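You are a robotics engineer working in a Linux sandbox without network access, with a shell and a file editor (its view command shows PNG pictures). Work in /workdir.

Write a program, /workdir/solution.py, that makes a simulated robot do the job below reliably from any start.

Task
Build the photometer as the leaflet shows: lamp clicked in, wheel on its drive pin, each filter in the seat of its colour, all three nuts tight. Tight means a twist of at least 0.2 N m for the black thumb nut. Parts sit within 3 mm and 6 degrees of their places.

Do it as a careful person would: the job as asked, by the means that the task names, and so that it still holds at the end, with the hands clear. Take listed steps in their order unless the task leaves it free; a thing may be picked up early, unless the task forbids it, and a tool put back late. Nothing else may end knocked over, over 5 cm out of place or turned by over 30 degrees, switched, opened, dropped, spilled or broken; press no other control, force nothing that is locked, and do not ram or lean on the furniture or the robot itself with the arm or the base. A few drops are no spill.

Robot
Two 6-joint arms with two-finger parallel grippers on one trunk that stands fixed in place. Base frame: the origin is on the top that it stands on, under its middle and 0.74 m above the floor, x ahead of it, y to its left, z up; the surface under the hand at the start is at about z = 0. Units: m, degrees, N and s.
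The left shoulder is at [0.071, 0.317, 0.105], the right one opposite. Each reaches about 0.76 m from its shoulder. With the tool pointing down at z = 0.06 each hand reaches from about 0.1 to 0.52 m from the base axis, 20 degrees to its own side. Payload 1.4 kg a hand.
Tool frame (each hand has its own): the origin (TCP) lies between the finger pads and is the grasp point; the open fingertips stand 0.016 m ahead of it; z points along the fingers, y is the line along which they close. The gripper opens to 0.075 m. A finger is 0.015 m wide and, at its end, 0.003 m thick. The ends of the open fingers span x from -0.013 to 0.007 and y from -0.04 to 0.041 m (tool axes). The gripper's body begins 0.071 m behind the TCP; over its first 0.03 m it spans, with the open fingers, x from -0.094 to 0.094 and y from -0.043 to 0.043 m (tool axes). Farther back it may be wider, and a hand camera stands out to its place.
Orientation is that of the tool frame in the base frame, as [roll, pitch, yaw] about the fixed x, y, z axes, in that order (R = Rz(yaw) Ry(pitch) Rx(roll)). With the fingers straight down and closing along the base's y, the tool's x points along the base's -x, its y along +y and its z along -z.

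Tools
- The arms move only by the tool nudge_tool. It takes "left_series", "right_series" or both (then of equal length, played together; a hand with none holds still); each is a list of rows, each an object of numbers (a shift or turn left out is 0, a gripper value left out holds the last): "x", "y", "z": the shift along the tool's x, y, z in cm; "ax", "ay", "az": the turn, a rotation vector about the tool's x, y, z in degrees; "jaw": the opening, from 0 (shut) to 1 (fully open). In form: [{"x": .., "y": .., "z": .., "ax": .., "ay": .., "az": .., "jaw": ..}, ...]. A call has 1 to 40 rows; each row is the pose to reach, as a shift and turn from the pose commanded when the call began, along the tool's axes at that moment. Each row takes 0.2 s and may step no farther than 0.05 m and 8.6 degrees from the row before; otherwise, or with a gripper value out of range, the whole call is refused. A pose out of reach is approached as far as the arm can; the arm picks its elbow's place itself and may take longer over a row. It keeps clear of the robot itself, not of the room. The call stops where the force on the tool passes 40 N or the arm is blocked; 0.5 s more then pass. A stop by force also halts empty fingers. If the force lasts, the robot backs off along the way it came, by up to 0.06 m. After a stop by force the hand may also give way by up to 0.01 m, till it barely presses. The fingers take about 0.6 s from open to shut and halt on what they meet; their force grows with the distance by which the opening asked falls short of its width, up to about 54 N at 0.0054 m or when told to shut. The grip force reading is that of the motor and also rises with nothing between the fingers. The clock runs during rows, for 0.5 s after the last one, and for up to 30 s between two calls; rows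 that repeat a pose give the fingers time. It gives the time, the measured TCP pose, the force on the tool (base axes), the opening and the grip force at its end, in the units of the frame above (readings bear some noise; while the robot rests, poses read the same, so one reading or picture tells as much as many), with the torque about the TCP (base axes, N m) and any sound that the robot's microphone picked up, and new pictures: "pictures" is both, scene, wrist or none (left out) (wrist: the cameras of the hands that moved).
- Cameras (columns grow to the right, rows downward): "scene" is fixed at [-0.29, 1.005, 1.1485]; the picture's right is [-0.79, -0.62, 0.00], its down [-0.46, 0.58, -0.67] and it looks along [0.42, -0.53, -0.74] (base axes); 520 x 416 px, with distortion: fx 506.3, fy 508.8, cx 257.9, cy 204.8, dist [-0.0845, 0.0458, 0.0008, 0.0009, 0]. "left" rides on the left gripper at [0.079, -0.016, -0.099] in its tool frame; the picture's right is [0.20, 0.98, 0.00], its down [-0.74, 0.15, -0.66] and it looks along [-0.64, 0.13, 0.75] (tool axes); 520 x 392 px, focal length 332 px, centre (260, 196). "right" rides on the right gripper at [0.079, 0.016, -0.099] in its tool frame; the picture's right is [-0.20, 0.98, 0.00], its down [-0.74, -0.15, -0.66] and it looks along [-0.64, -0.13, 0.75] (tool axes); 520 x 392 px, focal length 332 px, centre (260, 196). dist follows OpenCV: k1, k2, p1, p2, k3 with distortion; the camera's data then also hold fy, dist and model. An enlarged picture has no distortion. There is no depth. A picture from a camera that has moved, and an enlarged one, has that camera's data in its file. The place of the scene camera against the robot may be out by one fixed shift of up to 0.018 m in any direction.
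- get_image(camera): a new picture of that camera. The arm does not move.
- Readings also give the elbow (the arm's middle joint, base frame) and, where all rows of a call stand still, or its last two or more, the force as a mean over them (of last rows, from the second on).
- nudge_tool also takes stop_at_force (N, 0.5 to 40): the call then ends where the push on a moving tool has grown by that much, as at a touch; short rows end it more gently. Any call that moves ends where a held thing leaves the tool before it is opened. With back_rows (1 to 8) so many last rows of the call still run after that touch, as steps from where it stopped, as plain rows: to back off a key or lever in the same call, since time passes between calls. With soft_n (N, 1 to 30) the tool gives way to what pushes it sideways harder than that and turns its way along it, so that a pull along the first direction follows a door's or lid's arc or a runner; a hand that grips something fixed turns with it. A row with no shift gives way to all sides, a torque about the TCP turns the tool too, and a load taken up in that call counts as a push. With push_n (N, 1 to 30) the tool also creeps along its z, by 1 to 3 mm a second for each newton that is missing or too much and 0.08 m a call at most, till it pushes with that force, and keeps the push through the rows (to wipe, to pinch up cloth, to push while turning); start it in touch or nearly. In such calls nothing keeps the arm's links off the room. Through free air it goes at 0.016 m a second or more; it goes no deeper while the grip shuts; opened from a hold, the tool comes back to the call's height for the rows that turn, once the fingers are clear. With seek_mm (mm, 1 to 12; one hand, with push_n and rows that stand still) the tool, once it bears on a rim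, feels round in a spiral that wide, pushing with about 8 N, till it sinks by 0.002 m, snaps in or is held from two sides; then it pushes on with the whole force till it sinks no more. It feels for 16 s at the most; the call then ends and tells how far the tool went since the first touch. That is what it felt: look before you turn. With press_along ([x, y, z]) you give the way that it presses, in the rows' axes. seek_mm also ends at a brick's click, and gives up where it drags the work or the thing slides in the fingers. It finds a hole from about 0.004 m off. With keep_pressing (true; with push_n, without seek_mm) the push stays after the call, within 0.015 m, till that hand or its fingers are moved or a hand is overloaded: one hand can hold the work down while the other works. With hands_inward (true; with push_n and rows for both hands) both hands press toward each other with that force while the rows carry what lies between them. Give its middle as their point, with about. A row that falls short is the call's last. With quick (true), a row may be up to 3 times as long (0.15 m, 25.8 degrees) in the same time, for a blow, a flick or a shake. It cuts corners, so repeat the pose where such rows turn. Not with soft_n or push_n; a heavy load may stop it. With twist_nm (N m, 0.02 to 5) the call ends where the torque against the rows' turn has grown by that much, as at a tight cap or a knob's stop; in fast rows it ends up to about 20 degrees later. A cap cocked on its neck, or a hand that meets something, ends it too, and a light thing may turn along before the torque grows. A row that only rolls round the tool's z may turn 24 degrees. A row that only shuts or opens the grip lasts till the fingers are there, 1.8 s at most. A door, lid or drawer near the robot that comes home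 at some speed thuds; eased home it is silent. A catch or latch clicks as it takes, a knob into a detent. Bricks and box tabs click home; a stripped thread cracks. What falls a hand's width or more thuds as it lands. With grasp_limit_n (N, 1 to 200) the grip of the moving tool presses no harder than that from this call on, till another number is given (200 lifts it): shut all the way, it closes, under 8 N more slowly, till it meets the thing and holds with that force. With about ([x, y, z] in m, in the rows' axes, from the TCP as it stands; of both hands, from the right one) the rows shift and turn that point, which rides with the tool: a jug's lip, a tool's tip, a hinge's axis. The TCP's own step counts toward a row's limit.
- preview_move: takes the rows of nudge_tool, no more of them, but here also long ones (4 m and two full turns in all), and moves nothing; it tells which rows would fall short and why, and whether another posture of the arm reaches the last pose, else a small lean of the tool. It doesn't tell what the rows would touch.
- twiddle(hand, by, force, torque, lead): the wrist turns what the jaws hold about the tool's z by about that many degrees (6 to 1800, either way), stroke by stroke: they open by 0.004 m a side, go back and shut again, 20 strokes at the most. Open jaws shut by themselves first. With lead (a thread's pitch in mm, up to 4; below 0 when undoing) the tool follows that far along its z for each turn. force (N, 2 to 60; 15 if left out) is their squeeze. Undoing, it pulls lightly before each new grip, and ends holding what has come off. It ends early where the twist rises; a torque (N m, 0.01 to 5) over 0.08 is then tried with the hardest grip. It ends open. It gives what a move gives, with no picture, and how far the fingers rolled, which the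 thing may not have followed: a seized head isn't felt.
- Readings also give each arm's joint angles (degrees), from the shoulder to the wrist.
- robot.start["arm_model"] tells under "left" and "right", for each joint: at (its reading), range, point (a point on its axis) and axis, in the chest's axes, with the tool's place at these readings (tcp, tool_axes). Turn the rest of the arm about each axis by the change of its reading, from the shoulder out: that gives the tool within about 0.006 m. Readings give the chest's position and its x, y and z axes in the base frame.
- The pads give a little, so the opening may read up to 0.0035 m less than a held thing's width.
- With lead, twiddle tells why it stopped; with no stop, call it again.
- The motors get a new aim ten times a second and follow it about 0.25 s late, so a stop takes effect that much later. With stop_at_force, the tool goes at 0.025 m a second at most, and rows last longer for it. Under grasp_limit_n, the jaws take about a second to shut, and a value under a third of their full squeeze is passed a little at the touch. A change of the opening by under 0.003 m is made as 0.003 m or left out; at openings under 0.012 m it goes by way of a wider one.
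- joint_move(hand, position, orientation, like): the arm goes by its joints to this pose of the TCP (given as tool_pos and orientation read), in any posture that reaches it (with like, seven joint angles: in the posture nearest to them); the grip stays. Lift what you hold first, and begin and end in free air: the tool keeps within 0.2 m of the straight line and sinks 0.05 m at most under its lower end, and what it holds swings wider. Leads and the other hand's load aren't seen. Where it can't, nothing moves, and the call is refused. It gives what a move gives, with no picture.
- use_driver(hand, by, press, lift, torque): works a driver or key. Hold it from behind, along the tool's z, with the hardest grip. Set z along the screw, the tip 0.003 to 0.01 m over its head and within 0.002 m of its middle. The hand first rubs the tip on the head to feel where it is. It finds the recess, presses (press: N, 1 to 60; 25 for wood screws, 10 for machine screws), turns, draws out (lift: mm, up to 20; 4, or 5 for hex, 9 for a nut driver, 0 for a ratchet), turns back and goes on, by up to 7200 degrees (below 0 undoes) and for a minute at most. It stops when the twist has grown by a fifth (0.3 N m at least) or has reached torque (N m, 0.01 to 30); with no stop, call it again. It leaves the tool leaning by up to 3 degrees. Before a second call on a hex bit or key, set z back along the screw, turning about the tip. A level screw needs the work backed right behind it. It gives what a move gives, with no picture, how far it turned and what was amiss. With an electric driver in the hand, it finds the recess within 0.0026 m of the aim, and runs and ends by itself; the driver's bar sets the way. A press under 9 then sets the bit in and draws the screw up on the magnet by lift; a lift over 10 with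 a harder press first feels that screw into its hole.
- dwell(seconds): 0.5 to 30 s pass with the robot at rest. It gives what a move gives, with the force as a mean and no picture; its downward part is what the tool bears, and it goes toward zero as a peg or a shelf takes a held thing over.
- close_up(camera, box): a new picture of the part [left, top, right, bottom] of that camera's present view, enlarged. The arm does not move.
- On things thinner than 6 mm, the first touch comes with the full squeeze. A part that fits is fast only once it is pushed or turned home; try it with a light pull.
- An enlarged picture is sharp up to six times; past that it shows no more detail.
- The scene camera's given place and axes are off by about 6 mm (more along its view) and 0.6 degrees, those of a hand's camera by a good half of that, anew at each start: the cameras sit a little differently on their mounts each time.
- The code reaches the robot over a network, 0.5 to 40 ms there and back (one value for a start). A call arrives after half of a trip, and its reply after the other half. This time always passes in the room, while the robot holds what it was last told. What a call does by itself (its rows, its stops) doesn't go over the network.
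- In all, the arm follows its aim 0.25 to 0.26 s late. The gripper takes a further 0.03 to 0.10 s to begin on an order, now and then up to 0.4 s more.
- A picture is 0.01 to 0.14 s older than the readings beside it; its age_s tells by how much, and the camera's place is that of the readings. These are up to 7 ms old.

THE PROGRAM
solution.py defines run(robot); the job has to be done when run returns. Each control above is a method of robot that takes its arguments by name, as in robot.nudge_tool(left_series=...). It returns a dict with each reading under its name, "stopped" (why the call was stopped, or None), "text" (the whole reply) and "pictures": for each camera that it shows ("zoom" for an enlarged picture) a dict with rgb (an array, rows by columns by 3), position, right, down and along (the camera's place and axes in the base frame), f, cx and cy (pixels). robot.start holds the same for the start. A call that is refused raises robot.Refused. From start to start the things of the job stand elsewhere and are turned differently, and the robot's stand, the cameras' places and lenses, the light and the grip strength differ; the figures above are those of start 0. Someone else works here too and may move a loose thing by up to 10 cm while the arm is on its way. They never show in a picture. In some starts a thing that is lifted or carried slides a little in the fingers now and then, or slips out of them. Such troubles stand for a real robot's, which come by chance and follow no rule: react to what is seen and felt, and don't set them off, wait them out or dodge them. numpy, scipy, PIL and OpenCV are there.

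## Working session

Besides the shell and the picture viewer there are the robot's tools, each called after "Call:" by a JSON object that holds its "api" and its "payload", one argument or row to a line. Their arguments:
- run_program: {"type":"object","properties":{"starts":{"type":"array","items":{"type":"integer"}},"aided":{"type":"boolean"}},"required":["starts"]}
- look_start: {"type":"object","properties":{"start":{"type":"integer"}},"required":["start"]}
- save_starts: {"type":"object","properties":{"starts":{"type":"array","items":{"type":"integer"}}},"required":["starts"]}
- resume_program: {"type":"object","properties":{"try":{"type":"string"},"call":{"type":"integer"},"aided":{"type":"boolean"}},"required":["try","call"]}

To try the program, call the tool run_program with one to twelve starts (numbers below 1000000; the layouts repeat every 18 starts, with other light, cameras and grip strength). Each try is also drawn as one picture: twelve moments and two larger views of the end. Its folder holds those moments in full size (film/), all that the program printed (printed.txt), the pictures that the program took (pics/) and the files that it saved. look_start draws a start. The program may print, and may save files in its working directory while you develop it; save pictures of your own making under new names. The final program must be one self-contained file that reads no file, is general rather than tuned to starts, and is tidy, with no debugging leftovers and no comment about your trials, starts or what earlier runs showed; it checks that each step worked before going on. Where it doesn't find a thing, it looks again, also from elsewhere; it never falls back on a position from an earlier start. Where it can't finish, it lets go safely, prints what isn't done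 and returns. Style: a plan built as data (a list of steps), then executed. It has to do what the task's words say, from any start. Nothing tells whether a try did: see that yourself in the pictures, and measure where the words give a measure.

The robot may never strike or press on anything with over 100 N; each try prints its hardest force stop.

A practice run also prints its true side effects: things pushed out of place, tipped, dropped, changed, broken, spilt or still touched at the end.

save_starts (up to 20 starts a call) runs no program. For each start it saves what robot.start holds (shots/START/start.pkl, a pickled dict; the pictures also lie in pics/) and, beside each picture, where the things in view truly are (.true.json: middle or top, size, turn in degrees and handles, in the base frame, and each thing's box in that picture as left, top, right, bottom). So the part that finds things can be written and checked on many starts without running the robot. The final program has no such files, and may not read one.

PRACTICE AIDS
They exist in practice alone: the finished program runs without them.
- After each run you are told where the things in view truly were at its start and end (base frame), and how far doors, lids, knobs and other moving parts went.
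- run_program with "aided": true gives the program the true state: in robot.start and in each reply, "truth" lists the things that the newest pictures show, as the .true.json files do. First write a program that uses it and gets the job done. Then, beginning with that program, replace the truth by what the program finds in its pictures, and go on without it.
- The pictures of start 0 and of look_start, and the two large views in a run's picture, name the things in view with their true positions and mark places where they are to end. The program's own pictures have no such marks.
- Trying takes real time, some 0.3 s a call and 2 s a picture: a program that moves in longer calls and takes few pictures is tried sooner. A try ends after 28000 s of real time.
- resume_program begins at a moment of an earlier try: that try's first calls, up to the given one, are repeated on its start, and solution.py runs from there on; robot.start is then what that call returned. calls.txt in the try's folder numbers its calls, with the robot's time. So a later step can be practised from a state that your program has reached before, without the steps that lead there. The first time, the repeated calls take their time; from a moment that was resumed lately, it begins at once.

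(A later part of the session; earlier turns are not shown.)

```bash
cd /workdir/dev/src; cat 40_arm.py 45_moves.py
```

```text
# ---------------------------------------------------------------------- arms

JOINT_LOW = np.array([-140, -85, 24, -88, -85, -118]) * DEG
JOINT_HIGH = np.array([140, 115, 172, 88, 85, 118]) * DEG
FULL_OPENING = 75.0


class Chain:
    """The arm as a turntable, three parallel joints and a wrist that swings and rolls."""

    def __init__(self, model, chest):
        points, axes = 1000 * (np.array(model["point"]) + chest), np.array(model["axis"])
        wrist = points[5] + axes[5] * np.dot(points[6] - points[5], axes[5])
        forearm = points[4] - points[3]
        self.axis = points[0, :2]
        self.shoulder = norm((points[1] - points[0])[:2]), points[1, 2]
        self.links = norm([points[3] - points[1], forearm, wrist - points[4]], axis=1)
        self.bend = (model["at"][1] + model["at"][3]) * DEG - np.arctan2(norm(forearm[:2]), forearm[2])
        self.tip = np.array(model["tool_axes"]) @ (1000 * (np.array(model["tcp"]) + chest) - wrist)

    def pitches(self, joints):
        return np.cumsum(joints[..., 1:4], -1) - [0, self.bend, 0]

    def pose(self, joints):
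        pitch = self.pitches(joints)
        wrist = shift(self.shoulder[0] + np.sin(pitch) @ self.links, 0, self.shoulder[1] + np.cos(pitch) @ self.links)
        return (shift(*self.axis) @ turn(2, joints[..., 0]) @ wrist @ turn(1, pitch[..., 2])
                @ turn(0, joints[..., 4]) @ turn(2, joints[..., 5]) @ shift(*self.tip))

    def joints(self, pose):
        """Joint angles for the pose(s); out of reach, the elbow comes out straight."""
        upper, fore, hand = self.links
        wrist = (pose @ shift(*-self.tip))[..., :3, 3] - [*self.axis, self.shoulder[1]]
        bearing = np.arctan2(wrist[..., 1], wrist[..., 0])
        local = turn(2, -bearing) @ pose
        pitch = np.arctan2(local[..., 0, 2], local[..., 2, 2]) % (2 * np.pi)
        out = norm(wrist[..., :2], axis=-1) - self.shoulder[0] - hand * np.sin(pitch)
        up = wrist[..., 2] - hand * np.cos(pitch)
        elbow = np.arccos(np.clip((out ** 2 + up ** 2 - upper ** 2 - fore ** 2) / (2 * upper * fore), -1, 1))
        lean = np.arctan2(out, up) - np.arctan2(fore * np.sin(elbow), upper + fore * np.cos(elbow))
        return np.stack([bearing, lean, elbow + self.bend, pitch - lean - elbow - self.bend,
                         -np.arcsin(np.clip(local[..., 1, 2], -1, 1)),
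                         np.arctan2(local[..., 1, 0], local[..., 1, 1])], -1)



def pose_read(reply, side):
    pose = shift(*np.multiply(reply[side + "_tool_pos"], 1000))
    pose[:3, :3] = Rotation.from_euler("xyz", reply[side + "_orientation"], degrees=True).as_matrix()
    return pose


def camera_read(data):
    pose = shift(*np.multiply(data["position"], 1000))
    pose[:3, :3] = Rotation.from_matrix(np.c_[data["right"], data["down"], data["along"]]).as_matrix()
    return pose


class Calibration:
    """Where an arm's tool and camera truly are: its stand, its joints' zeros and its camera all sit a little off."""
    SPREAD = np.array([(3, 3, 3, DEG, DEG, DEG),
                       (0.3 * DEG, DEG, 1.5 * DEG, 3 * DEG, 3 * DEG, 3 * DEG),
                       (2.5, 2.5, 3, 0.35 * DEG, 0.35 * DEG, 0.35 * DEG)])

    def __init__(self, start, side):
        self.chain = Chain(start["arm_model"][side], start["chest position"])
        self.given_camera = inv(pose_read(start, side)) @ camera_read(start["pictures"][side])
        self.base_views, self.finger_view = [], None
        self.set(np.zeros(18))

    def set(self, errors):
        self.errors = errors
        stand, self.zeros, camera = errors.reshape(3, 6) * self.SPREAD
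        self.stand = shift(*self.chain.axis) @ twisted(stand) @ shift(*-self.chain.axis)
        self.camera = self.given_camera @ twisted(camera)

    def tool(self, joints):
        return self.stand @ self.chain.pose(joints + self.zeros)

    def joints(self, tool):
        return self.chain.joints(inv(self.stand) @ tool) - self.zeros

    @staticmethod
    def weights(found, shift_noise, turn_noise):
        """Turns the twist by which a fitted pose is missed into a multiple of its noise."""
        noise = np.diag(np.repeat([shift_noise, turn_noise * DEG], 3) ** 2)
        return inv(np.linalg.cholesky(noise + 9 * inv(found.certainty + 1e-3 * np.eye(6))))

    def add_fingers(self, pictures):
        """The fingers are the one dark thing that stays in place while the hand moves."""
        bright = dict(pictures[0].data, rgb=np.sort([picture.data["rgb"] for picture in pictures], 0)[-2])
        found = fit(open_fingers(), np.eye(4), slack(3, 0.5), [Picture(bright, self.given_camera)])
        if found.good(0.6):
            self.finger_view = inv(self.given_camera) @ found.pose, self.weights(found, 0.2, 0.2)

    def add_base(self, joints, eye, found):
        self.base_views.append((joints, inv(eye) @ found.pose, self.weights(found, 0.6, 0.15)))

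    def misfit(self, base):
        """How badly the views so far agree with the errors as they are set, and with the base at that pose."""
        misses = [np.zeros(0)]
        if self.finger_view:
            misses.append(self.finger_view[1] @ twist_of(self.camera @ self.finger_view[0]))
        if self.base_views:
            joints, seen, weights = map(np.array, zip(*self.base_views))
            twists = twist_of(inv(base) @ self.tool(joints) @ self.camera @ seen)
            misses.append(np.einsum("nij,nj->ni", weights, twists).ravel())
        misses = np.concatenate(misses)
        return np.r_[self.errors, misses / (1 + (misses / 3) ** 2) ** 0.25]


def calibrate(calibrations, base):
    """Solves for all arms' errors together with the pose of the base, which it returns."""
    def misfit(values):
        for calibration, errors in zip(calibrations, values[3:].reshape(-1, 18)):
            calibration.set(errors)
        return np.concatenate([calibration.misfit(placed(values)) for calibration in calibrations])

    def placed(values):
        return base @ shift(*values[:2]) @ turn(2, values[2] * DEG)

    best = least_squares(misfit, np.r_[0, 0, 0, np.ravel([each.errors for each in calibrations])], method="lm",
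                         x_scale=1.0, xtol=1e-4, ftol=1e-5).x
    misfit(best)
    return placed(best)


DEPTH = 400  # how far ahead of the robot the hands go on their way from one place to another


class Trouble(Exception):
    """Something went wrong that another attempt may mend."""


class Stuck(Exception):
    """The job cannot go on."""


def clearance(points, things):
    """For each row of points, how far each point is from the table and the things, up to 40."""
    gaps = np.minimum(points[..., 2], 40)
    for thing in things:
        offset = points - thing.place
        near = (offset[..., 2] < thing.kind.height + 40) & (norm(offset[..., :2], axis=-1) < thing.kind.radius + 40)
        if near.any():
            gaps[near] = np.minimum(gaps[near], thing.distance(points[near]))
    return gaps


def joint_room(joints):
    """How far the joint that is nearest to a limit is from it."""
    return np.minimum(joints - JOINT_LOW, JOINT_HIGH - joints).min(-1)


class Arm:
    """One arm: its moves between true poses, its fingers and its camera."""
    TUCKED = np.array([-10, 75, 80, 0]) * DEG  # the four middle joints with the hand high up

    def __init__(self, robot, side):
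        self.robot, self.side, self.reply = robot, side, robot.start
        self.calibration = Calibration(robot.start, side)
        self.chain = self.calibration.chain
        self.aim = pose_read(self.reply, side)  # what the last order comes to in free air, as it would be read
        self.grey, self.snapped = None, False
        self.held = None  # a thing with its pose in the tool's frame
        self.caution = 1.0  # the share of the usual margins that it keeps

    @property
    def joints(self):
        return self.chain.joints(pose_read(self.reply, self.side))

    @property
    def tool(self):
        return self.calibration.tool(self.joints)

    @property
    def opening(self):
        return 1000 * self.reply[self.side + "_opening"]

    @property
    def aimed(self):
        return self.calibration.tool(self.chain.joints(self.aim))

    @property
    def push(self):
        return self.reply[self.side + "_wrist_force"][2]

    @property
    def twist(self):
        return self.reply[self.side + "_ft_torque"][2]

    @property
    def grips(self):
        """Whether the fingers are as far apart as the held part is wide."""
        return abs(self.opening - self.held.kind.grip[0] + 1.5) < 3.5

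    def check_grip(self):
        if not self.grips:
            raise Trouble(f"the fingers do not hold the {self.held.kind.name}")

    def posture(self, *degrees):
        """Joint angles, given for the right arm and mirrored for the left."""
        return np.multiply(degrees, DEG) * ([-1, 1, 1, 1, -1, -1] if self.side == "left" else 1)

    def play(self, joints, opening=None, touching=False, **options):
        """Runs one row for each set of joint angles.

        In free air the rows start from where the arm is, which takes up its lag; in touch, from the last order.
        """
        poses = self.chain.pose(np.array(joints))
        origin = self.aim if touching else pose_read(self.reply, self.side)
        for first in range(0, len(poses), 40):
            twists = twist_of(inv(origin) @ poses[first:first + 40]) / [10, 10, 10, DEG, DEG, DEG]
            rows = [dict(zip(("x", "y", "z", "ax", "ay", "az"), row)) for row in twists.tolist()]
            if opening is not None:
                for row, width in zip(rows, np.broadcast_to(opening, len(poses))[first:]):
                    row["jaw"] = float(np.clip(width / FULL_OPENING, 0, 1))
            self.reply = self.robot.nudge_tool(**{self.side + "_series": rows}, **options)
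            origin = self.aim = poses[first:first + 40][-1]
            self.snapped |= "snap" in self.reply["text"]
            if self.reply["stopped"]:
                self.aim = pose_read(self.reply, self.side)
                if self.held and "left the tool" in self.reply["stopped"]:
                    raise Trouble(f"the {self.held.kind.name} slipped out")
                return False
        return True

    def paced(self, joints, stride):
        """Rows along a path of joint angles, none longer than the stride."""
        poses = self.chain.pose(joints)
        steps = twist_of(inv(poses[:-1]) @ poses[1:])
        length = np.cumsum([0, *np.maximum(norm(steps[:, :3], axis=1) / stride, norm(steps[:, 3:], axis=1) / (8 * DEG))])
        marks = np.linspace(0, length[-1], int(length[-1]) + 2)[1:]
        return list(np.column_stack([np.interp(marks, length, angles) for angles in joints.T]))

    def between(self, start, end, stride):
        return self.paced(np.linspace(start, end, 25), stride)

    def line(self, start, end, stride):
        """Joint angles that take the tool along a straight line."""
        twist = twist_of(inv(start) @ end)
        count = int(max(norm(twist[:3]) / stride, norm(twist[3:]) / (6 * DEG))) + 1
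        return self.calibration.joints(np.array([start @ twisted(twist * (i + 1) / count) for i in range(count)]))

    def run(self, joints, opening=None):
        """Plays rows through free air."""
        if not self.play([*joints, joints[-1]], opening):
            raise Trouble(f"a move was stopped: {self.reply['stopped']}")

    def move(self, goal, stride=12):
        """A short straight move through free air."""
        joints = self.line(self.tool, goal, stride)
        if joint_room(joints).min() < -2 * DEG:
            raise Trouble("a pose is out of reach")
        self.run(joints)

    def settle(self, goal, tolerance=0.8, point=(0, 0, 12), tries=5):
        """Moves, and corrects for the lag, till a point that rides with the tool is where the goal has it."""
        for _ in range(tries):
            self.move(goal)
            miss = twist_of(inv(goal @ shift(*point)) @ self.tool @ shift(*point))
            if norm(miss[:3]) < tolerance and norm(miss[3:]) < 1.2 * DEG:
                break
        return norm(miss[:3])

    def rest(self):
        """Waits till the joints have stopped creeping."""
        for _ in range(4):
            before = self.joints
            self.reply = self.robot.dwell(seconds=0.5)
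            if abs(self.joints - before).max() < 0.15 * DEG:
                break

    def set_fingers(self, opening, **options):
        self.play([self.joints], opening, **options)

    def gaps(self, tools, things, opening, with_held=True):
        """For each tool pose and each point of the hand, the room round it beyond what the arm's errors ask for."""
        points = hand_points(opening, self.side)
        if self.held and with_held:
            points = np.vstack([points, self.held.points])
        return clearance(carried(tools, points), things) - 0.06 * self.caution * norm(points - [0, 0, 12], axis=1)

    def raised(self, tool, height):
        """Joint angles for the tool that much higher, leaning outward as little as the wrist allows."""
        place = tool[:3, 3]
        frame = shift(*place) @ turn(2, np.arctan2(*(place[:2] - self.chain.axis)[::-1]))
        joints = self.calibration.joints(shift(z=height) @ frame @ turn(1, -np.arange(0, 50, 2) * DEG) @ inv(frame) @ tool)
        return np.clip(joints[np.minimum(joint_room(joints), DEG).argmax()], JOINT_LOW, JOINT_HIGH)

    def travel(self, goal, things, opening=None):
        """Goes to these joint angles by the lowest way that keeps clear of the things."""
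        ends, ways = (self.joints, goal), []
        width = max(self.opening, opening or 0)
        tools = self.calibration.tool(np.array(ends))
        wanted = min(15, self.gaps(tools, things, width).min() - 1)
        for height, tuck, unroll in ((0, 0, 0), (30, 0, 0), (60, 0, 0), (40, 0.3, 0), (60, 0.6, 0), (60, 1, 0), (60, 1, 1)):
            up = np.array([self.raised(tool, height) for tool in tools])
            high = up + np.c_[[0, 0], tuck * (self.TUCKED - up[:, 1:5]), -unroll * up[:, 5]]
            corners = [ends[0], *([up[0]] * (height > 0)), *(list(high) * (tuck > 0)), *([up[1]] * (height > 0)), goal]
            dense = sum((self.between(a, b, 10) for a, b in zip(corners, corners[1:])), [])
            ways.append((self.gaps(self.calibration.tool(np.array(dense)), things, width).min(), corners))
            if ways[-1][0] >= wanted:
                break
        gap, corners = max(ways, key=lambda way: way[0])
        if gap < min(0, wanted):
            raise Trouble("no way is clear")
        self.run(sum((self.between(a, b, 45) + [b] for a, b in zip(corners, corners[1:])), []), opening)

    def convey(self, goal, things):
        """Carries the held part to a pose: level, away from the backdrop, and as low as the things on the way allow."""
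        grip, start = inv(self.held.pose), self.tool @ self.held.pose
        corners = [self.raised(pose @ grip, 0) for pose in (shift(min(0, DEPTH - start[0, 3])) @ start, goal)]
        joints = [self.joints, *self.between(self.joints, corners[0], 10), *self.between(*corners, 10), corners[1]]
        parts = self.calibration.tool(np.array(joints)) @ self.held.pose
        up = np.einsum("nij,nj->ni", parts[:, :3, :3], np.linspace(start[2, :3], goal[2, :3], len(parts)))
        parts[:, :3, :3] = Rotation.from_rotvec(np.cross(up, [0, 0, 1])).as_matrix() @ parts[:, :3, :3]
        parts[:, 0, 3] = np.minimum(parts[:, 0, 3], np.maximum(DEPTH, np.minimum.accumulate(parts[:, 0, 3])))
        parts[0], parts[-1] = start, goal
        lifts = 25 - carried(parts, self.held.kind.shape.points)[..., 2].min(1)
        lifts[[0, -1]] = np.maximum(lifts[[0, -1]], 0)
        apart = norm(parts[:, None, :2, 3] - parts[:, :2, 3], axis=2)
        movable = [thing for thing in things if thing.kind.height < 200]
        for _ in range(30):
            lifts = (parts[:, 2, 3] + lifts - apart).max(1) - parts[:, 2, 3]
            joints = np.array([self.raised(part @ grip, lift) for part, lift in zip(parts, lifts)])
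            lacking = 14 - self.gaps(self.calibration.tool(joints), movable, self.opening).min(1)
            if lacking.max() < 0:
                break
            lifts += np.where(lacking < 0, 0, lacking + 2)
        if lacking.max() > 5 or self.gaps(self.calibration.tool(joints), things, self.opening).min() < -3:
            raise Trouble("no way is clear")
        rise, descent = (np.array([self.raised(pose @ grip, z) for z in np.linspace(0, lift, 12)])
                         for pose, lift in ((start, lifts[0]), (goal, lifts[-1])))
        self.run([*self.paced(rise, 8), rise[-1], *self.paced(joints, 22), joints[-1], *self.paced(descent[::-1], 8)])
        self.check_grip()

    def picture(self, data, joints=None, opening=None):
        tool = self.tool if joints is None else self.calibration.tool(joints)
        hand = hand_shape(self.opening if opening is None else opening)
        return Picture(data, tool @ self.calibration.camera, (hand, tool), self.grey)

    def look(self):
        return self.picture(self.robot.get_image(camera=self.side)["pictures"][self.side])

    def close_up(self, points):
        """An enlarged picture of the part of the view that holds the points."""
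        view = self.picture(self.robot.start["pictures"][self.side])
        pixels = view.project(points)
        half = max(44, *(np.ptp(pixels, axis=0) / 2 + 12) * (1, 4 / 3)) * np.array([1, 0.75])
        half = np.minimum(half, view.size / 2 - 1)
        middle = np.clip((pixels.min(0) + pixels.max(0)) / 2, half, view.size - half)
        box = np.r_[middle - half, middle + half].astype(int).tolist()
        return self.picture(self.robot.close_up(camera=self.side, box=box)["pictures"]["zoom"])

    def viewpoints(self, point, things, count):
        """Joint angles, as unlike each other as may be, from which the camera sees the point above the fingers."""
        bearing = np.arctan2(*(point[:2] - self.chain.axis)[::-1]) / DEG
        low, high = (bearing - 40, -25, 40, 40, -25, -112), (bearing + 40, 60, 140, 84, 25, 112)
        joints = np.random.default_rng(0).uniform(low, high, (30000, 6)) * DEG
        tools = self.calibration.tool(joints)
        sight = carried(inv(tools @ self.calibration.camera), point[None])[:, 0]
        across, down, away = sight[:, 0] / sight[:, 2], sight[:, 1] / sight[:, 2], sight[:, 2]
        fine = ((away > 0) & (abs(across) < 0.3) & (abs(down + 0.3) < 0.13) & (joint_room(joints) > 3 * DEG)
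                & (tools[:, 2, 3] > 150) & (tools[:, 0, 3] < DEPTH + 20) & (tools[:, 2, 2] < -0.8))
        near = np.flatnonzero(fine)[np.argsort(away[fine])[:150]]
        joints = joints[near[self.gaps(tools[near], things, FULL_OPENING).min(1) > 25]] if len(near) else joints[:0]
        chosen = list(joints[:1])
        while 0 < len(chosen) < min(count, len(joints)):
            unlike = norm((joints[:, None] - chosen) * (2, 1, 1, 1, 2, 1), axis=2).min(1)
            chosen.append(joints[unlike.argmax()])
        return sorted(chosen, key=lambda each: each[5])
```

```bash
cd /workdir/dev/src; cat 50_plan.py 60_builder.py 90_run.py
```

```text
# ------------------------------------------------------------------ the plan

@dataclass(eq=False)
class Step:
    """One part and where it goes."""
    kind: Kind
    guide: Kind  # the piece of the photometer on which its place lies
    at: tuple  # where its foot comes to lie on the guide
    travel: float  # how far it slides down from the first touch
    stop: float = 0  # how far above its place it comes to rest before it is fastened
    fastening: str = ""  # "click" or "screw"
    ledges: tuple = ()  # heights above its place at which it may catch on the way down
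    askew: float = 90 * DEG  # how far off its length the fingers may close, for the camera to see both its ends


PLAN = [
    Step(PLUG, BASE, (*STUD, 32), 6, 4, "click"),
    Step(DIFFUSER, BASE, (*STUD, 37.3), 11),
    Step(WHEEL, BASE, (*SPINDLE, 56), 32),
    Step(NUT, WHEEL, (0, 0, 20), 12, 8.5, "screw"),
    *[Step(FILTERS[colour], WHEEL, (*at, 4), 5) for colour, at in SEATS.items()],
    *[Step(SPACER, BASE, (*at, 32), 68) for at in POSTS],
    Step(BRIDGE, BASE, (*STUD, 80), 20, askew=25 * DEG),
    *[Step(NUT, BASE, (*at, 88), 12, 8.5, "screw") for at in POSTS],
    Step(VIAL, BRIDGE, (0, 0, 8), 16),
    Step(HOOD, BRIDGE, (0, 0, 8), 53, ledges=(16,)),
]


# --------------------------------------------------------------------- grips

TILTS = np.arange(-40, 41, 5) * DEG  # about the line along which the fingers close; above zero the camera sinks
ALL_TILTS = np.arange(-180, 180, 5) * DEG
HEADINGS = np.arange(0, 360, 10) * DEG
STROKE = 35 * DEG  # how far the hand must be able to turn a nut to either side of its heading
PLAY = 8  # room between each finger and a part that it is about to take


def grip_poses(kind, tilts=TILTS):
    """The tool in the frame of a part that it holds, for each tilt and heading."""
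    poses = turn(0, np.pi) @ turn(1, tilts) @ shift(z=-12)
    lowest = carried(poses, np.array([(-5, 0, 16.3), (6.3, 0, 16.3)]))[..., 2].min(1)
    heights = np.where(abs(tilts) < 46 * DEG, kind.grip[1] - lowest, min(kind.grip[1] + 4, kind.height - 8))
    return turn(2, HEADINGS) @ (shift(z=heights) @ poses)[:, None]


def effort(arm, pose, grips, lift, opening, things, stroke=0.0):
    """For each tilt and heading of the grips, how awkward it is to hold a part at the pose and up to the lift above it."""
    moves = [(0, 0), (lift / 2, 0), (lift, 0)] + [(z, angle) for z in (0, 12) for angle in (-stroke, stroke) if stroke]
    tools = np.stack([shift(z=z) @ pose @ turn(2, angle) @ grips for z, angle in moves], -3)
    room = joint_room(arm.calibration.joints(tools)).min(-1) / DEG
    cost, able = np.full(room.shape, np.inf), (room > 1.5) & (tools[..., 0, 2, 2] < -0.5)
    upper = hand_points(opening, arm.side)[:, 2] < 0
    for tilt in np.flatnonzero(able.any(1)):
        gaps = arm.gaps(tools[tilt, able[tilt]], things, opening, with_held=False).min(1).clip(0)
        rated = 4 / room[tilt, able[tilt]] + 4 / (gaps.min(1) + 1) + 15 / (gaps[:, upper].min(1) + 1)
        cost[tilt, able[tilt]] = np.where(gaps.min(1) > 0.5, rated, np.inf)
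    return cost


@dataclass
class Carry:
    """How one arm takes a part from where it is to where it goes."""
    cost: float
    arm: Arm
    grip: np.ndarray  # the tool in the part's frame
    spin: float = None  # its turn about its own axis beyond that of its place; None if it is to be set down first


def best_carry(arm, kind, taking, putting):
    """The easiest carry, given the effort at both ends."""
    apart = HEADINGS[None] - HEADINGS[:, None]
    allowed = abs(wrapped(apart, kind.period)) < DEG if kind.period else np.ones(apart.shape, bool)
    cost = (taking[:, :, None] + putting[:, None, :] + np.where(allowed, 0, np.inf)
            + (TILTS[:, None, None] / (20 * DEG)) ** 2)
    tilt, first, second = np.unravel_index(cost.argmin(), cost.shape)
    return Carry(cost.min(), arm, grip_poses(kind)[tilt, first], apart[first, second])


# ---------------------------------------------------------- knowing the table

PARKED = (-50, -10, 75, 85, 0, 110)  # joint angles of the right arm, in degrees
SURVEY = ([(bearing, -10, 75, 85, 0, 110) for bearing in (-50, -20, 10, 40)]
          + [(bearing, -15, 85, 85, 10, -110) for bearing in (55, 20, -15, -50)])
LOOKOUTS = [np.array([x, y, 10.0]) for x in (120, 310, 500) for y in range(-700, 701, 200)]


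class Scout:
    """Keeps track of where everything is."""

    def __init__(self, robot):
        self.arms = [Arm(robot, side) for side in ("left", "right")]
        self.arm = self.arms[0]  # the one whose turn it is
        self.fixed = [Thing(POLE, np.eye(4))] + [Thing(SHOULDER, shift(*arm.chain.axis)) for arm in self.arms]
        self.built, self.loose = [], []
        self.misses = []  # things that were looked for in vain
        self.bare = None

    def room(self, without=None):
        return [thing for thing in self.fixed + self.built + self.loose if thing is not without]

    def piece(self, kind):
        return next(thing for thing in self.built if thing.kind is kind)

    def target(self, step):
        return self.piece(step.guide).pose @ shift(*step.at)

    def park(self, arm):
        if abs(arm.joints - arm.posture(*PARKED)).max() > 10 * DEG:
            arm.travel(arm.posture(*PARKED), self.room())

    def take_turn(self, arm):
        if arm is not self.arm:
            self.park(self.arm)
        self.arm = arm

    def shoot(self, arm, stop):
        """(arm, joint angles, picture data) at these joint angles."""
        self.take_turn(arm)
        arm.travel(stop, self.room(), FULL_OPENING)
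        arm.rest()
        return arm, arm.joints, arm.look().data

    def survey(self, arm):
        """Takes pictures all round, and learns from them the camera's colours and place, and where the base is."""
        shots = [self.shoot(arm, arm.posture(*stop)) for stop in SURVEY]
        arm.grey = table_grey([arm.picture(data) for _, _, data in shots])
        pictures = [arm.picture(data, joints) for _, joints, data in shots]
        arm.calibration.add_fingers(pictures)
        for (_, joints, _), picture in zip(shots, pictures):
            found = find_base(picture)
            picture.forget()
            if found:
                arm.calibration.add_base(joints, picture.eye, found)
                self.built = [Thing(BASE, shift(*found.pose[:2, 3]) @ turn(2, yaw_of(found.pose)))]
        return shots

    def study_base(self, arm):
        """Calibrates the arm by looking at the base from all sides."""
        base, shots = self.piece(BASE), []
        for stop in arm.viewpoints(base.place + (0, 0, 45), self.room(), 6):
            shots.append(self.shoot(arm, stop))
            picture = arm.picture(shots[-1][2])
            found = find_base(picture, base.pose) or find_base(picture)
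            if found:
                arm.calibration.add_base(arm.joints, picture.eye, found)
                self.calibrate()
        return shots

    def calibrate(self):
        base = self.piece(BASE)
        base.pose = calibrate([arm.calibration for arm in self.arms], base.pose)

    def get_bearings(self):
        """Finds the base, calibrates both arms on it, and finds the loose parts."""
        for arm in self.arms:
            arm.travel(np.r_[arm.joints[0], arm.TUCKED, 0], self.room())
        self.park(self.arms[1])
        shots = self.survey(self.arms[0]) + self.survey(self.arms[1])
        if not self.built:
            raise Trouble("the base is not in sight")
        self.calibrate()
        shots += self.study_base(self.arms[1]) + self.study_base(self.arms[0])
        pictures = [arm.picture(data, joints, FULL_OPENING) for arm, joints, data in shots]
        self.loose = [Thing(step.kind, np.eye(4), lost=True) for step in PLAN]
        self.update(pictures)
        self.bare = bare_table(pictures)
        self.fixed += backdrop(self.bare, self.loose)
        return True

    def missed(self, thing):
        """How often such a thing was looked for in vain at this place."""
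        return sum(miss.kind is thing.kind and norm(miss.place - thing.place) < 10 for miss in self.misses)

    def update(self, pictures):
        """Notes where the pictures show the parts that stand on the table or are lost."""
        open_ = [thing for thing in self.loose if thing.lost or thing.upright and thing.place[2] < 10
                 and any(picture.sees(thing.points).all() for picture in pictures)]
        found = find_things([thing.kind for thing in open_], pictures,
                            [thing for thing in self.room() if thing not in open_], lambda new: self.missed(new) < 3)
        pairs = [(norm(new.place - old.place), old, new) for old in open_ for new in found if old.kind is new.kind]
        for distance, old, new in sorted(pairs, key=lambda pair: pair[0]):
            if old in open_ and new in found and (old.lost or distance < 130):
                old.pose, old.lost = new.pose, False
                open_.remove(old), found.remove(new)

    def measure(self, thing, picture, error, quality=0.45):
        """Corrects the pose of a loose part from a picture, and returns the fit."""
        others = [other.solid for other in self.room(thing) if norm(other.place - thing.place) < 150 and not other.lost]
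        tilt, spin = 0.3 if thing.upright else 2 * error, error if thing.kind.period else 0.01
        laid = fit(thing.kind.shape, thing.pose, slack((error, error, 2), (tilt, tilt, spin)), [picture], others, 1)
        if laid.good(quality):
            thing.pose = levelled(laid.pose) if thing.upright else laid.pose
        return laid

    def lose(self, thing):
        thing.lost = True
        self.misses.append(Thing(thing.kind, thing.pose))
        raise Trouble(f"the {thing.kind.name} is not where it was")

    def look_round(self, thing):
        """Makes sure that the part below the hand and its neighbours are still where they were."""
        picture = self.arm.look()
        if not self.measure(thing, picture, 5).good(0.45):
            self.lose(thing)
        if thing.kind in FILTERS.values() and thing.upright and picture.likeness(thing.kind, thing.pose[None])[0] < 0.25:
            self.lose(thing)
        for other in self.loose:
            if other is not thing and norm(other.place - thing.place) < 130 and picture.shows(other.points).all():
                laid = self.measure(other, picture, 3)
                if laid.count > 40 and laid.quality < 0.3 and not self.missed(other):
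                    self.lose(other)

    def look_closely(self, thing):
        if not self.measure(thing, self.arm.close_up(thing.points), 1.5, 0.33).good(0.33):
            self.lose(thing)

    def search(self, thing, step):
        """Looks for a lost part: round where it was last, then all over the table."""
        last = np.r_[thing.place[:2], min(thing.place[2], 50) / 2]
        for point in [last, *sorted(LOOKOUTS, key=lambda point: norm(point - last))]:
            arm = min(self.arms, key=lambda arm: norm(arm.chain.axis - point[:2]))
            shots = [self.shoot(arm, stop) for stop in arm.viewpoints(point, self.room(), 2)]
            pictures = [arm.picture(data, joints) for _, joints, data in shots]
            if pictures:
                self.update(pictures)
            if pictures and thing.lost:
                self.find_fallen(thing, step, pictures, point)
            if not thing.lost:
                return
        raise Stuck(f"the {thing.kind.name} is nowhere to be seen")

    def find_fallen(self, thing, step, pictures, point):
        """Looks for a lost part in any attitude, and on its place."""
        known = [other.solid for other in self.room() if not other.lost and norm(other.place - point) < 300]
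        leads = []
        if thing.kind is step.kind and norm(self.target(step)[:2, 3] - point[:2]) < 100:
            leads += [shift(z=z) @ self.target(step) for z in {0, step.stop, step.travel}]
        fits = []
        for pose in leads:
            close = self.arm.close_up(Thing(thing.kind, pose).points)
            fits.append(fit(thing.kind.shape, pose, slack((2, 2, 3), (3, 3, 3)), [close, pictures[0]], known, 1))
        best = max(fits, key=lambda laid: laid.quality, default=None)
        if best and best.good(0.5):
            thing.pose, thing.lost = best.pose, False


# ------------------------------------------------------------------- the job

def persist(robot, builder, action, *arguments):
    """Repeats an action till it tells that it has worked."""
    for count in range(12):
        builder.unrest = min(count, 4)
        try:
            if action(*arguments):
                return
        except (Trouble, robot.Refused) as trouble:
            print(f"Trying again: {trouble}.")
    raise Stuck("too many attempts have failed")


def withdraw(robot, builder, step):
    """Puts down what a hand still holds, and takes both hands out of the way."""
    actions = [lambda: builder.arm.held and builder.arm.grips and builder.set_down(step),
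               lambda: builder.arm.held and builder.let_go(),
               lambda: builder.park(builder.arm)]
    for action in actions:
        try:
            action()
        except (Trouble, Stuck, robot.Refused) as trouble:
            print(f"While withdrawing: {trouble}.")


def run(robot):
    builder, to_do = Builder(robot), list(PLAN)
    try:
        persist(robot, builder, builder.get_bearings)
        while to_do:
            persist(robot, builder, builder.attempt, to_do[0])
            to_do.pop(0)
        print("The photometer is built.")
    except Stuck as reason:
        print(f"Stopped, because {reason}. Not put in: {', '.join(step.kind.name for step in to_do)}.")
    withdraw(robot, builder, to_do[0] if to_do else None)
```

```bash
cd /workdir/dev/src; cat 70_builder.py; cat ../hooks.py
```

```text
# ------------------------------------------------------------------ building

SQUEEZE = 40  # newtons
PITCH = 1.25
TIGHT = 0.42  # newton metres as they are read, the wrist's own friction included
GAP = 14  # how far over its first touch a part is lined up


class Builder(Scout):
    """Carries out the steps."""

    def __init__(self, robot):
        super().__init__(robot)
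        self.random = np.random.default_rng(0)
        self.unrest = 0.0  # how far to stray from the easiest grip, so that a new attempt differs from the last

    # ---- taking

    def seated(self, thing, step):
        """Whether the part needs no more than to be fastened or checked where it is."""
        offset = inv(self.target(step)) @ thing.pose
        return (norm(offset[:2, 3]) < 3 and lean_of(offset) < 8 * DEG
                and offset[2, 3] < (step.travel + 2 if step.fastening else 2.5))

    def taking(self, arm, thing, tilts=TILTS):
        opening = thing.kind.grip[0] + 2 * PLAY * arm.caution
        pose = shift(z=max(0, FLOOR - thing.points[:, 2].min())) @ thing.pose
        return (effort(arm, pose, grip_poses(thing.kind, tilts), 25, opening, self.room(thing))
                + self.unrest * self.random.random(len(HEADINGS)))

    def putting(self, arm, step, without=None):
        cost = effort(arm, self.target(step), grip_poses(step.kind), step.travel + GAP, step.kind.grip[0] + PLAY,
                      self.room(without), STROKE * (step.fastening == "screw"))
        return np.where(abs(wrapped(HEADINGS, np.pi)) < step.askew + DEG, cost, np.inf)

    def carries(self, arm, thing, step):
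        """The easiest ways for the arm to take the part: straight to its place, and to the table first."""
        fallen = lean_of(thing.pose) > 25 * DEG and not thing.kind.period
        tilts = ALL_TILTS if fallen else TILTS
        taking = self.taking(arm, thing, tilts)
        cost = taking + abs(tilts[:, None]) / (5 * DEG)
        yield Carry(200 + cost.min(), arm, grip_poses(thing.kind, tilts)[np.unravel_index(cost.argmin(), cost.shape)])
        if self.seated(thing, step):
            both = taking + self.putting(arm, step, thing) - 100
            yield best_carry(arm, thing.kind, both, both)
        elif not fallen:
            yield best_carry(arm, thing.kind, taking, self.putting(arm, step, thing))

    def choose(self, step):
        """The loose part for the step and the easiest way to carry it."""
        parts = [thing for thing in self.loose if thing.kind is step.kind]
        for thing in parts:
            if self.seated(thing, step) and not thing.kind.period:
                thing.pose = shift(*thing.place) @ turn(2, yaw_of(self.target(step)))
        for caution in (1.0, 0.65, 0.35):
            for arm in self.arms:
                arm.caution = caution
            options = [(thing, carry) for thing in parts for arm in self.arms for carry in self.carries(arm, thing, step)]
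            thing, carry = min(options, key=lambda option: option[1].cost + (option[1].arm is not self.arm))
            if carry.cost < np.inf:
                return thing, carry
        thing.lost = True
        raise Trouble(f"neither hand can get at the {step.kind.name}")

    def take(self, thing, carry):
        arm, kind = carry.arm, thing.kind
        depth = thing.points[:, 2].max() - (thing.pose @ carry.grip @ shift(z=16))[2, 3]

        def over(gap):
            return arm.raised(thing.pose @ carry.grip, depth + gap)

        self.take_turn(arm)
        arm.travel(over(max(25, 80 - kind.height)), self.room(), kind.grip[0] + 2 * PLAY * arm.caution)
        arm.rest()
        self.look_round(thing)
        self.look_closely(thing)
        arm.move(arm.calibration.tool(over(10)))
        arm.move(arm.calibration.tool(over(6)))
        self.look_closely(thing)
        arm.move(shift(z=4) @ thing.pose @ carry.grip, 6)
        if arm.settle(thing.pose @ carry.grip, 1.2, tries=3) > 4:
            raise Trouble(f"the fingers do not get round the {kind.name}")
        arm.set_fingers(0, grasp_limit_n=SQUEEZE)
        arm.held = Thing(kind, inv(arm.tool) @ thing.pose)
        arm.held.pose[1, 3] -= (arm.held.pose @ carry.grip @ shift(z=12))[1, 3]
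        self.loose.remove(thing)
        arm.check_grip()

    # ---- putting

    def see_guide(self, step, pictures, part, error):
        """The place for the step as these pictures show it: by its guide, or else by all that is built."""
        guide = self.piece(step.guide)
        spread = slack(error, (error / 5, error / 5, 0.5 if step.guide is BASE else 1.5), shift(*step.at))
        for group, count in (([guide], 60), (self.built, 40)):
            others = [thing.solid for thing in self.built + [part] if thing not in group]
            seen = fit(joined(group, guide.pose), guide.pose, spread, pictures, others, 1.5)
            if seen.good(0.45, count):
                if step.guide is WHEEL:
                    self.turn_wheel(yaw_of(inv(guide.pose) @ seen.pose) / 2)
                return seen.pose @ shift(*step.at)
        raise Trouble(f"the {guide.kind.name} is not seen")

    def turn_wheel(self, angle):
        """Notes that the wheel has turned, with its filters, in the play that its drive pin leaves."""
        wheel = self.piece(WHEEL).pose
        for thing in self.built:
            if thing.kind in (WHEEL, *FILTERS.values()):
                thing.pose = wheel @ turn(2, angle) @ inv(wheel) @ thing.pose

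    def line_up(self, step, spin, error, sag=2.5):
        """Looks at the held part and at the guide, and returns the part's place as this arm sees it."""
        arm, held = self.arm, self.arm.held
        part = Thing(held.kind, arm.tool @ held.pose)
        entry = Thing(held.kind, shift(z=step.travel) @ self.target(step))
        wide, close = arm.look(), arm.close_up(np.vstack([part.points, entry.points]))
        pads, fits = inv(held.pose) @ shift(z=10), []
        for slide in (error, 5):
            fits.append(fit(part.kind.shape, part.pose, slack((slide, 0.5, slide), (0.7, 2 * slide, 1), pads), [close],
                            [thing.solid for thing in self.built], 0.7))
            if fits[-1].good(0.55):
                break
        laid = fits[-1] if fits[-1].quality > fits[0].quality + 0.1 else fits[0]
        if not laid.good(0.35):
            raise Trouble(f"the {part.kind.name} is not seen in the hand")
        part.pose = laid.pose if part.kind.period else laid.pose @ turn(2, -twist_of(inv(part.pose) @ laid.pose)[5])
        held.pose = inv(arm.tool) @ part.pose
        return self.see_guide(step, [wide, close], part, sag) @ turn(2, spin)

    def hover(self, step, spin, rim):
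        """Lines the held part up just over a rim at that height above its place, and returns that place."""
        arm, place = self.arm, self.target(step) @ turn(2, spin)

        def tool(gap):
            return shift(z=rim + gap) @ place @ inv(arm.held.pose)

        arm.move(tool(GAP), 6)
        seen = self.line_up(step, spin, 2)
        if arm.gaps(tool(step.stop - rim), self.room(), arm.opening + PLAY, with_held=False).min() < -2:
            raise Trouble(f"the {step.kind.name} has slid too far in the fingers")
        place = seen
        arm.settle(tool(8), 1.5, arm.held.place, 2)
        place = self.line_up(step, spin, 0.7)
        arm.move(tool(5), 4)
        arm.settle(tool(3), 0.9, arm.held.place, 3)
        return place

    def height(self, step):
        """How far above its place the held part is seen to be."""
        arm = self.arm
        place = self.line_up(step, 0, 1, 3)
        return (inv(place) @ arm.tool @ arm.held.pose)[2, 3]

    def lower(self, pose):
        """Takes the held part down toward the pose, as far as it goes under a light push."""
        arm, goal = self.arm, pose @ inv(self.arm.held.pose)
        for _ in range(3):
            rows = arm.line(arm.tool, shift(z=-1.5) @ goal, 4)
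            free = arm.play([*rows, rows[-1]], stop_at_force=16)
            if not free or arm.push > 8 or arm.tool[2, 3] < goal[2, 3] + 0.7:
                break

    def insert(self, step, spin):
        """Lowers the part, and lines it up afresh as long as it stays on a rim. Returns its place."""
        height = step.travel
        for _ in range(5):
            place = self.hover(step, spin, min((z for z in step.ledges if z > height - 3), default=step.travel))
            self.lower(shift(z=step.stop) @ place)
            height = self.height(step)
            if height < step.stop + 2.2:
                return place
        raise Trouble(f"the {step.kind.name} does not go in")

    def click(self, step, place):
        """Presses the part on, harder and harder, till it is heard to snap."""
        arm, seat = self.arm, place @ inv(self.arm.held.pose)
        for depth in range(0, 20, 2):
            if not any(each.snapped for each in self.arms) and arm.push < 32:
                arm.play([arm.calibration.joints(shift(z=-depth) @ seat)], touching=True)
        arm.play(arm.line(arm.aimed, shift(z=-1) @ seat, 3), touching=True)
        if not any(each.snapped for each in self.arms):
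            raise Trouble(f"the {step.kind.name} did not click")

    def screw(self, step, place):
        """Runs the nut down stroke by stroke and tightens it."""
        arm, opening = self.arm, step.kind.grip[0] + PLAY
        grip, height = inv(arm.held.pose), min(self.height(step), step.stop)
        angles = np.arange(-90, 91, 5) * DEG
        tools = np.array([shift(z=z) @ place @ turn(2, angles) @ grip for z in (0, step.stop)])
        fine = ((joint_room(arm.calibration.joints(tools)) > DEG)
                & (arm.gaps(tools, self.room(), opening, with_held=False).min(-1) > 0)).all(0)
        low = min(angles[(angles < 0) & ~fine].max(initial=-95 * DEG) + 5 * DEG, -20 * DEG)
        high = max(angles[(angles > 0) & ~fine].min(initial=95 * DEG) - 5 * DEG, 20 * DEG)

        def heading():
            return yaw_of(inv(place) @ arm.tool @ inv(grip))

        def arc(start, end, stride):
            angles = np.linspace(start, end, int(abs(end - start) / (stride * DEG)) + 2)[1:]
            return list(arm.calibration.joints(shift(z=height) @ place @ turn(2, angles) @ grip))

        def regrip(end, squeeze):
            here, back = arc(heading(), heading(), 8), arc(heading(), end, 16)
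            arm.play(here * 2 + back + back[-1:] * 2, [opening] * (len(back) + 3) + [0], touching=True, quick=True,
                     grasp_limit_n=squeeze)
            arm.check_grip()

        def tight():
            regrip(min(high, low + 60 * DEG), 200)
            for row in arc(heading(), max(low, heading() - 35 * DEG), 1.2):
                arm.play([row], touching=True)
                if arm.twist > TIGHT:
                    return True
            return False

        for stroke in range(int(2 * step.stop / PITCH * 2 * np.pi / (high - low))):
            start = heading()
            free = arm.play(arc(start, low, 7.5 if height > 2.2 else 4.5), touching=True, twist_nm=0.25)
            height = max(0, height - PITCH * (start - heading()) / (2 * np.pi))
            if not free or stroke % 4 == 3:
                height = min(self.height(step), step.stop)
            if not free and height < 2.5 and tight():
                return
            regrip(high, SQUEEZE)
        raise Trouble(f"the {step.kind.name} does not get tight")

    def let_go(self):
        """Opens the fingers and draws them up clear of the part, which counts as lost till it is seen again."""
        arm, kind = self.arm, self.arm.held.kind
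        part = Thing(kind, arm.tool @ arm.held.pose, lost=True)
        arm.held = None
        self.loose.append(part)
        arm.play([arm.joints], touching=True)
        arm.set_fingers(max(arm.opening, kind.grip[0]) + PLAY)
        arm.move(arm.calibration.tool(arm.raised(arm.tool, kind.height - kind.grip[1] + 8)), 5)
        return part

    def check(self, step, part, spin):
        """Looks whether the part stands in its place, and notes it as built."""
        arm, seated = self.arm, Thing(step.kind, self.target(step) @ turn(2, spin))
        arm.set_fingers(max(40, arm.opening))
        wide, close = arm.look(), arm.close_up(seated.points)
        place = self.see_guide(step, [wide, close], seated, 2.5) @ turn(2, spin)
        laid = fit(step.kind.shape, place, slack((0.7, 0.7, 2), (1.5, 1.5, 2)), [close],
                   [thing.solid for thing in self.built], 1)
        miss = twist_of(inv(place) @ laid.pose)
        if not laid.good(0.35) or norm(miss[:3]) > 2.5 or norm(miss[3:5]) > 4 * DEG:
            raise Trouble(f"the {step.kind.name} is not in its place")
        if step.kind.period:
            seated.pose = seated.pose @ shift(*miss[:2]) @ turn(2, miss[5])
        self.loose.remove(part)
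        self.built.append(seated)

    def bare_spots(self, kind):
        """Points of the table with room for such a part all round, the nearest to the hand first."""
        room = 5 * cv2.distanceTransform(self.bare, cv2.DIST_L2, 3)
        spots = TABLE[::6, ::6][room[::6, ::6] > kind.radius + 20]
        spots = spots[(spots[:, 0] > 130) & (spots[:, 0] < DEPTH + 50)]
        for thing in self.room():
            spots = spots[thing.distance(spots + (0, 0, 2)) > kind.radius + 45]
        return spots[np.argsort(norm(spots - self.arm.tool[:3, 3], axis=1))]

    def resting_place(self, step):
        """A pose for the held part on the bare table, as upright as may be, from which it can go to its place."""
        arm, held, kind = self.arm, self.arm.held, step.kind
        tilts = wrapped(np.arctan2(held.pose[0, 2], -held.pose[2, 2]) + ALL_TILTS)
        tools = turn(2, HEADINGS) @ (turn(0, np.pi) @ turn(1, tilts[abs(tilts) < 58 * DEG]))[:, None]
        parts = tools @ held.pose
        feet = shift(-parts[..., 0, 3], -parts[..., 1, 3], -carried(parts, kind.shape.points)[..., 2].min(-1))
        tools, parts = feet @ tools, feet @ parts
        putting, options = [self.putting(each, step) for each in self.arms], []
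        for spot in self.bare_spots(kind):
            cost = effort(arm, shift(*spot), tools, 25, kind.grip[0] + PLAY, self.room()) + lean_of(parts) / (3 * DEG)
            if cost.min() < np.inf:
                taking = [self.taking(each, Thing(kind, shift(*spot))) for each in self.arms]
                onward = [min(best_carry(each, kind, np.roll(first, -turns, 1), second).cost
                              for each, first, second in zip(self.arms, taking, putting))
                          for turns in range(len(HEADINGS) if kind.period else 1)]
                cost += np.take(onward, np.round(yaw_of(parts) / HEADINGS[1]).astype(int), mode="wrap")
            if cost.min() < np.inf:
                options.append((cost.min(), shift(*spot) @ parts[np.unravel_index(cost.argmin(), cost.shape)]))
            if len(options) == 8:
                break
        if not options:
            raise Stuck(f"there is no room to set the {kind.name} down")
        return min(options, key=lambda option: option[0])[1]

    def set_down(self, step):
        pose = self.resting_place(step)
        self.arm.convey(shift(z=12) @ pose, self.room())
        self.arm.settle(shift(z=6) @ pose @ inv(self.arm.held.pose), 2, tries=2)
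        self.lower(pose)
        self.let_go()

    def attempt(self, step):
        """Tries the step from whatever state the last attempt has left. Tells whether the part is in its place."""
        if self.arm.held:
            self.set_down(step) if self.arm.grips else self.let_go()
        for thing in self.loose:
            if thing.lost:
                self.search(thing, step)
        thing, carry = self.choose(step)
        seated = self.seated(thing, step)
        self.take(thing, carry)
        if carry.spin is None and not seated:
            return False
        if seated:
            spin = yaw_of(inv(self.target(step)) @ thing.pose)
        else:
            spin = carry.spin
            self.arm.convey(shift(z=step.travel + GAP) @ self.target(step) @ turn(2, spin), self.room())
            place = self.insert(step, spin)
        try:
            if step.fastening:
                getattr(self, step.fastening)(step, self.line_up(step, spin, 2) if seated else place)
        finally:
            part = self.let_go()
        self.check(step, part, spin)
        return True
"""development hooks: log calls, fits and overlays"""
import numpy as np,time,os,pickle,cv2,inspect,re
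np.set_printoptions(precision=1,suppress=True,linewidth=200)
class Dev:
    def __init__(s,robot,M,overlays=True):
        s.r=robot;s.M=M;s.Refused=robot.Refused;s.start=robot.start;s.f=open('log.txt','w',buffering=1);s.n=0;s.t=0;s.k=0;s.t0=time.time();s.truth={};s.calls=[];os.makedirs('ov',exist_ok=True);s.keep(robot.start)
        fit0=M.fit;names={id(k.shape):k.name for k in [M.BASE]+[st.kind for st in M.PLAN]}
        def fit(shape,guess,spread,pictures,others=(),margin=2.0):
            F=fit0(shape,guess,spread,pictures,others,margin);who=inspect.stack(0)[1].function
            if who not in('sightings','find_base','add_fingers') or (who=='find_base' and F.quality>.6):
                d=M.twist_of(M.inv(guess)@F.pose);d[:3]=F.pose[:3,3]-guess[:3,3];d[3:]/=M.DEG;s.k+=1
                s.say(f'  fit{s.k} {who} {names.get(id(shape),'guide')} q{F.quality:.2f} n{F.count} at{F.pose[:3,3]} d{d}')
                if overlays and who!='find_base':
                    ims=[]
                    for p in pictures:
                        im=p.data['rgb'].copy()
                        for x,y in M.Outline(p,shape,F.pose,others,margin).pixels: cv2.circle(im,(int(round(x)),int(round(y))),1,(255,0,255),-1)
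                        ims.append(cv2.resize(im,(520,392)))
                    cv2.imwrite(f'ov/{s.k}.jpg',np.hstack(ims)[...,::-1]);pickle.dump((names.get(id(shape)),guess,spread,[(p.eye,p.hand[1],p.hand[0].blocks,p.grey,dict(p.data,rgb=cv2.imencode('.png',p.data['rgb'])[1])) for p in pictures],[(names.get(id(a)),b) for a,b in others],margin),open(f'ov/{s.k}.pkl','wb'))
            return F
        M.fit=fit
    def say(s,*a): print(*a,file=s.f)
    def keep(s,o):
        for t in o.get('truth') or []: s.truth[t['name'],tuple(t['centre'])]=t
    def __getattr__(s,n):
        f=getattr(s.r,n)
        def g(**k):
            o=f(**k);s.n+=1;s.t=o.get('time_s',s.t);s.last=o;s.keep(o);who=[x.function for x in inspect.stack(0)[1:4]]
            h=k.get('hand') or ('left' if 'left_series' in k else 'right' if 'right_series' in k else None)
            if h:
                rows=k.get(h+'_series');ex={a:b for a,b in k.items() if 'series' not in a and a!='hand'}
                odd=[l for l in o["text"].split("\n") if l and not re.match(r"(left|right|chest |time_s|truth)",l.strip())]
                s.say(f"#{s.n} {s.t:.0f}s {h[0]} {'<'.join(w for w in who if w!='play')} {len(rows) if rows else n} p{1000*np.array(o[h+'_tool_pos'])} F{np.array(o[h+'_wrist_force'])} T{np.round(o[h+'_ft_torque'],2).tolist()} o{1000*o[h+'_opening']:.1f}",ex or '',*[l[:300] for l in odd])
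            return o
        return g

def names(M): return {k.name:k for k in [M.BASE,M.POLE,M.SHOULDER,M.PILLAR]+[st.kind for st in M.PLAN]}
def save(r,b,tag,extra=None):
    pk=lambda L:[(t.kind.name,t.pose,t.lost) for t in L]
    st=dict(n=r.n,start=r.start,arms=[(a.calibration,a.grey,a.aim,a.held and (a.held.kind.name,a.held.pose),a.snapped) for a in b.arms],
        arm=b.arms.index(b.arm),bare=b.bare,extra=extra,**{n:pk(getattr(b,n)) for n in('built','loose','fixed','misses')})
    os.makedirs('ck',exist_ok=True);pickle.dump(st,open(f'ck/{tag}.pkl','wb'));r.say(f'== checkpoint {tag} call {r.n} t={r.t:.0f} wall={time.time()-r.t0:.0f}')
def load(r,M,path):
    st=pickle.load(open('/workdir/runs/'+path,'rb'));now=r.start;r.start=st['start'];r.n=st['n'];b=M.Builder(r);K=names(M)
    for a,(c,g,aim,h,sn) in zip(b.arms,st['arms']):
        a.calibration,a.chain,a.grey,a.aim,a.reply,a.snapped=c,c.chain,g,aim,now,sn;a.held=h and M.Thing(K[h[0]],h[1])
    for n in('built','loose','fixed','misses'): setattr(b,n,[M.Thing(K[k],p,l) for k,p,l in st[n]])
    b.arm=b.arms[st['arm']];b.bare=st['bare']
    return b,st['extra']
def drive(robot,M,resume=None,until=99,overlays=True):
    """M.run with logging and checkpoints"""
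    import traceback,sys
    r=Dev(robot,M,overlays);B0=M.Builder;att0=B0.attempt;count={};first=0
    if resume:
        b,first=load(r,M,resume);b.get_bearings=lambda:True;M.Builder=lambda robot:b
    plan=list(M.PLAN);M.PLAN[:]=plan[first:] if resume else plan
    def attempt(b,step):
        i=plan.index(step);k=count[i]=count.get(i,-1)+1
        if i>=until: return True
        save(r,b,f'{i}_{k}',i);r.say('STEP',i,k,step.kind.name)
        try: return att0(b,step)
        except Exception as e:
            where='<'.join(f.name for f in traceback.extract_tb(sys.exc_info()[2])[:0:-1]);r.say('!!',i,k,repr(e),where);print(f'[{i}.{k} call {r.n} {where}]',end=' ');raise
    B0.attempt=attempt
    try: M.run(r)
    finally: print(f't={r.t:.0f} wall={time.time()-r.t0:.0f} calls={r.n}')
```

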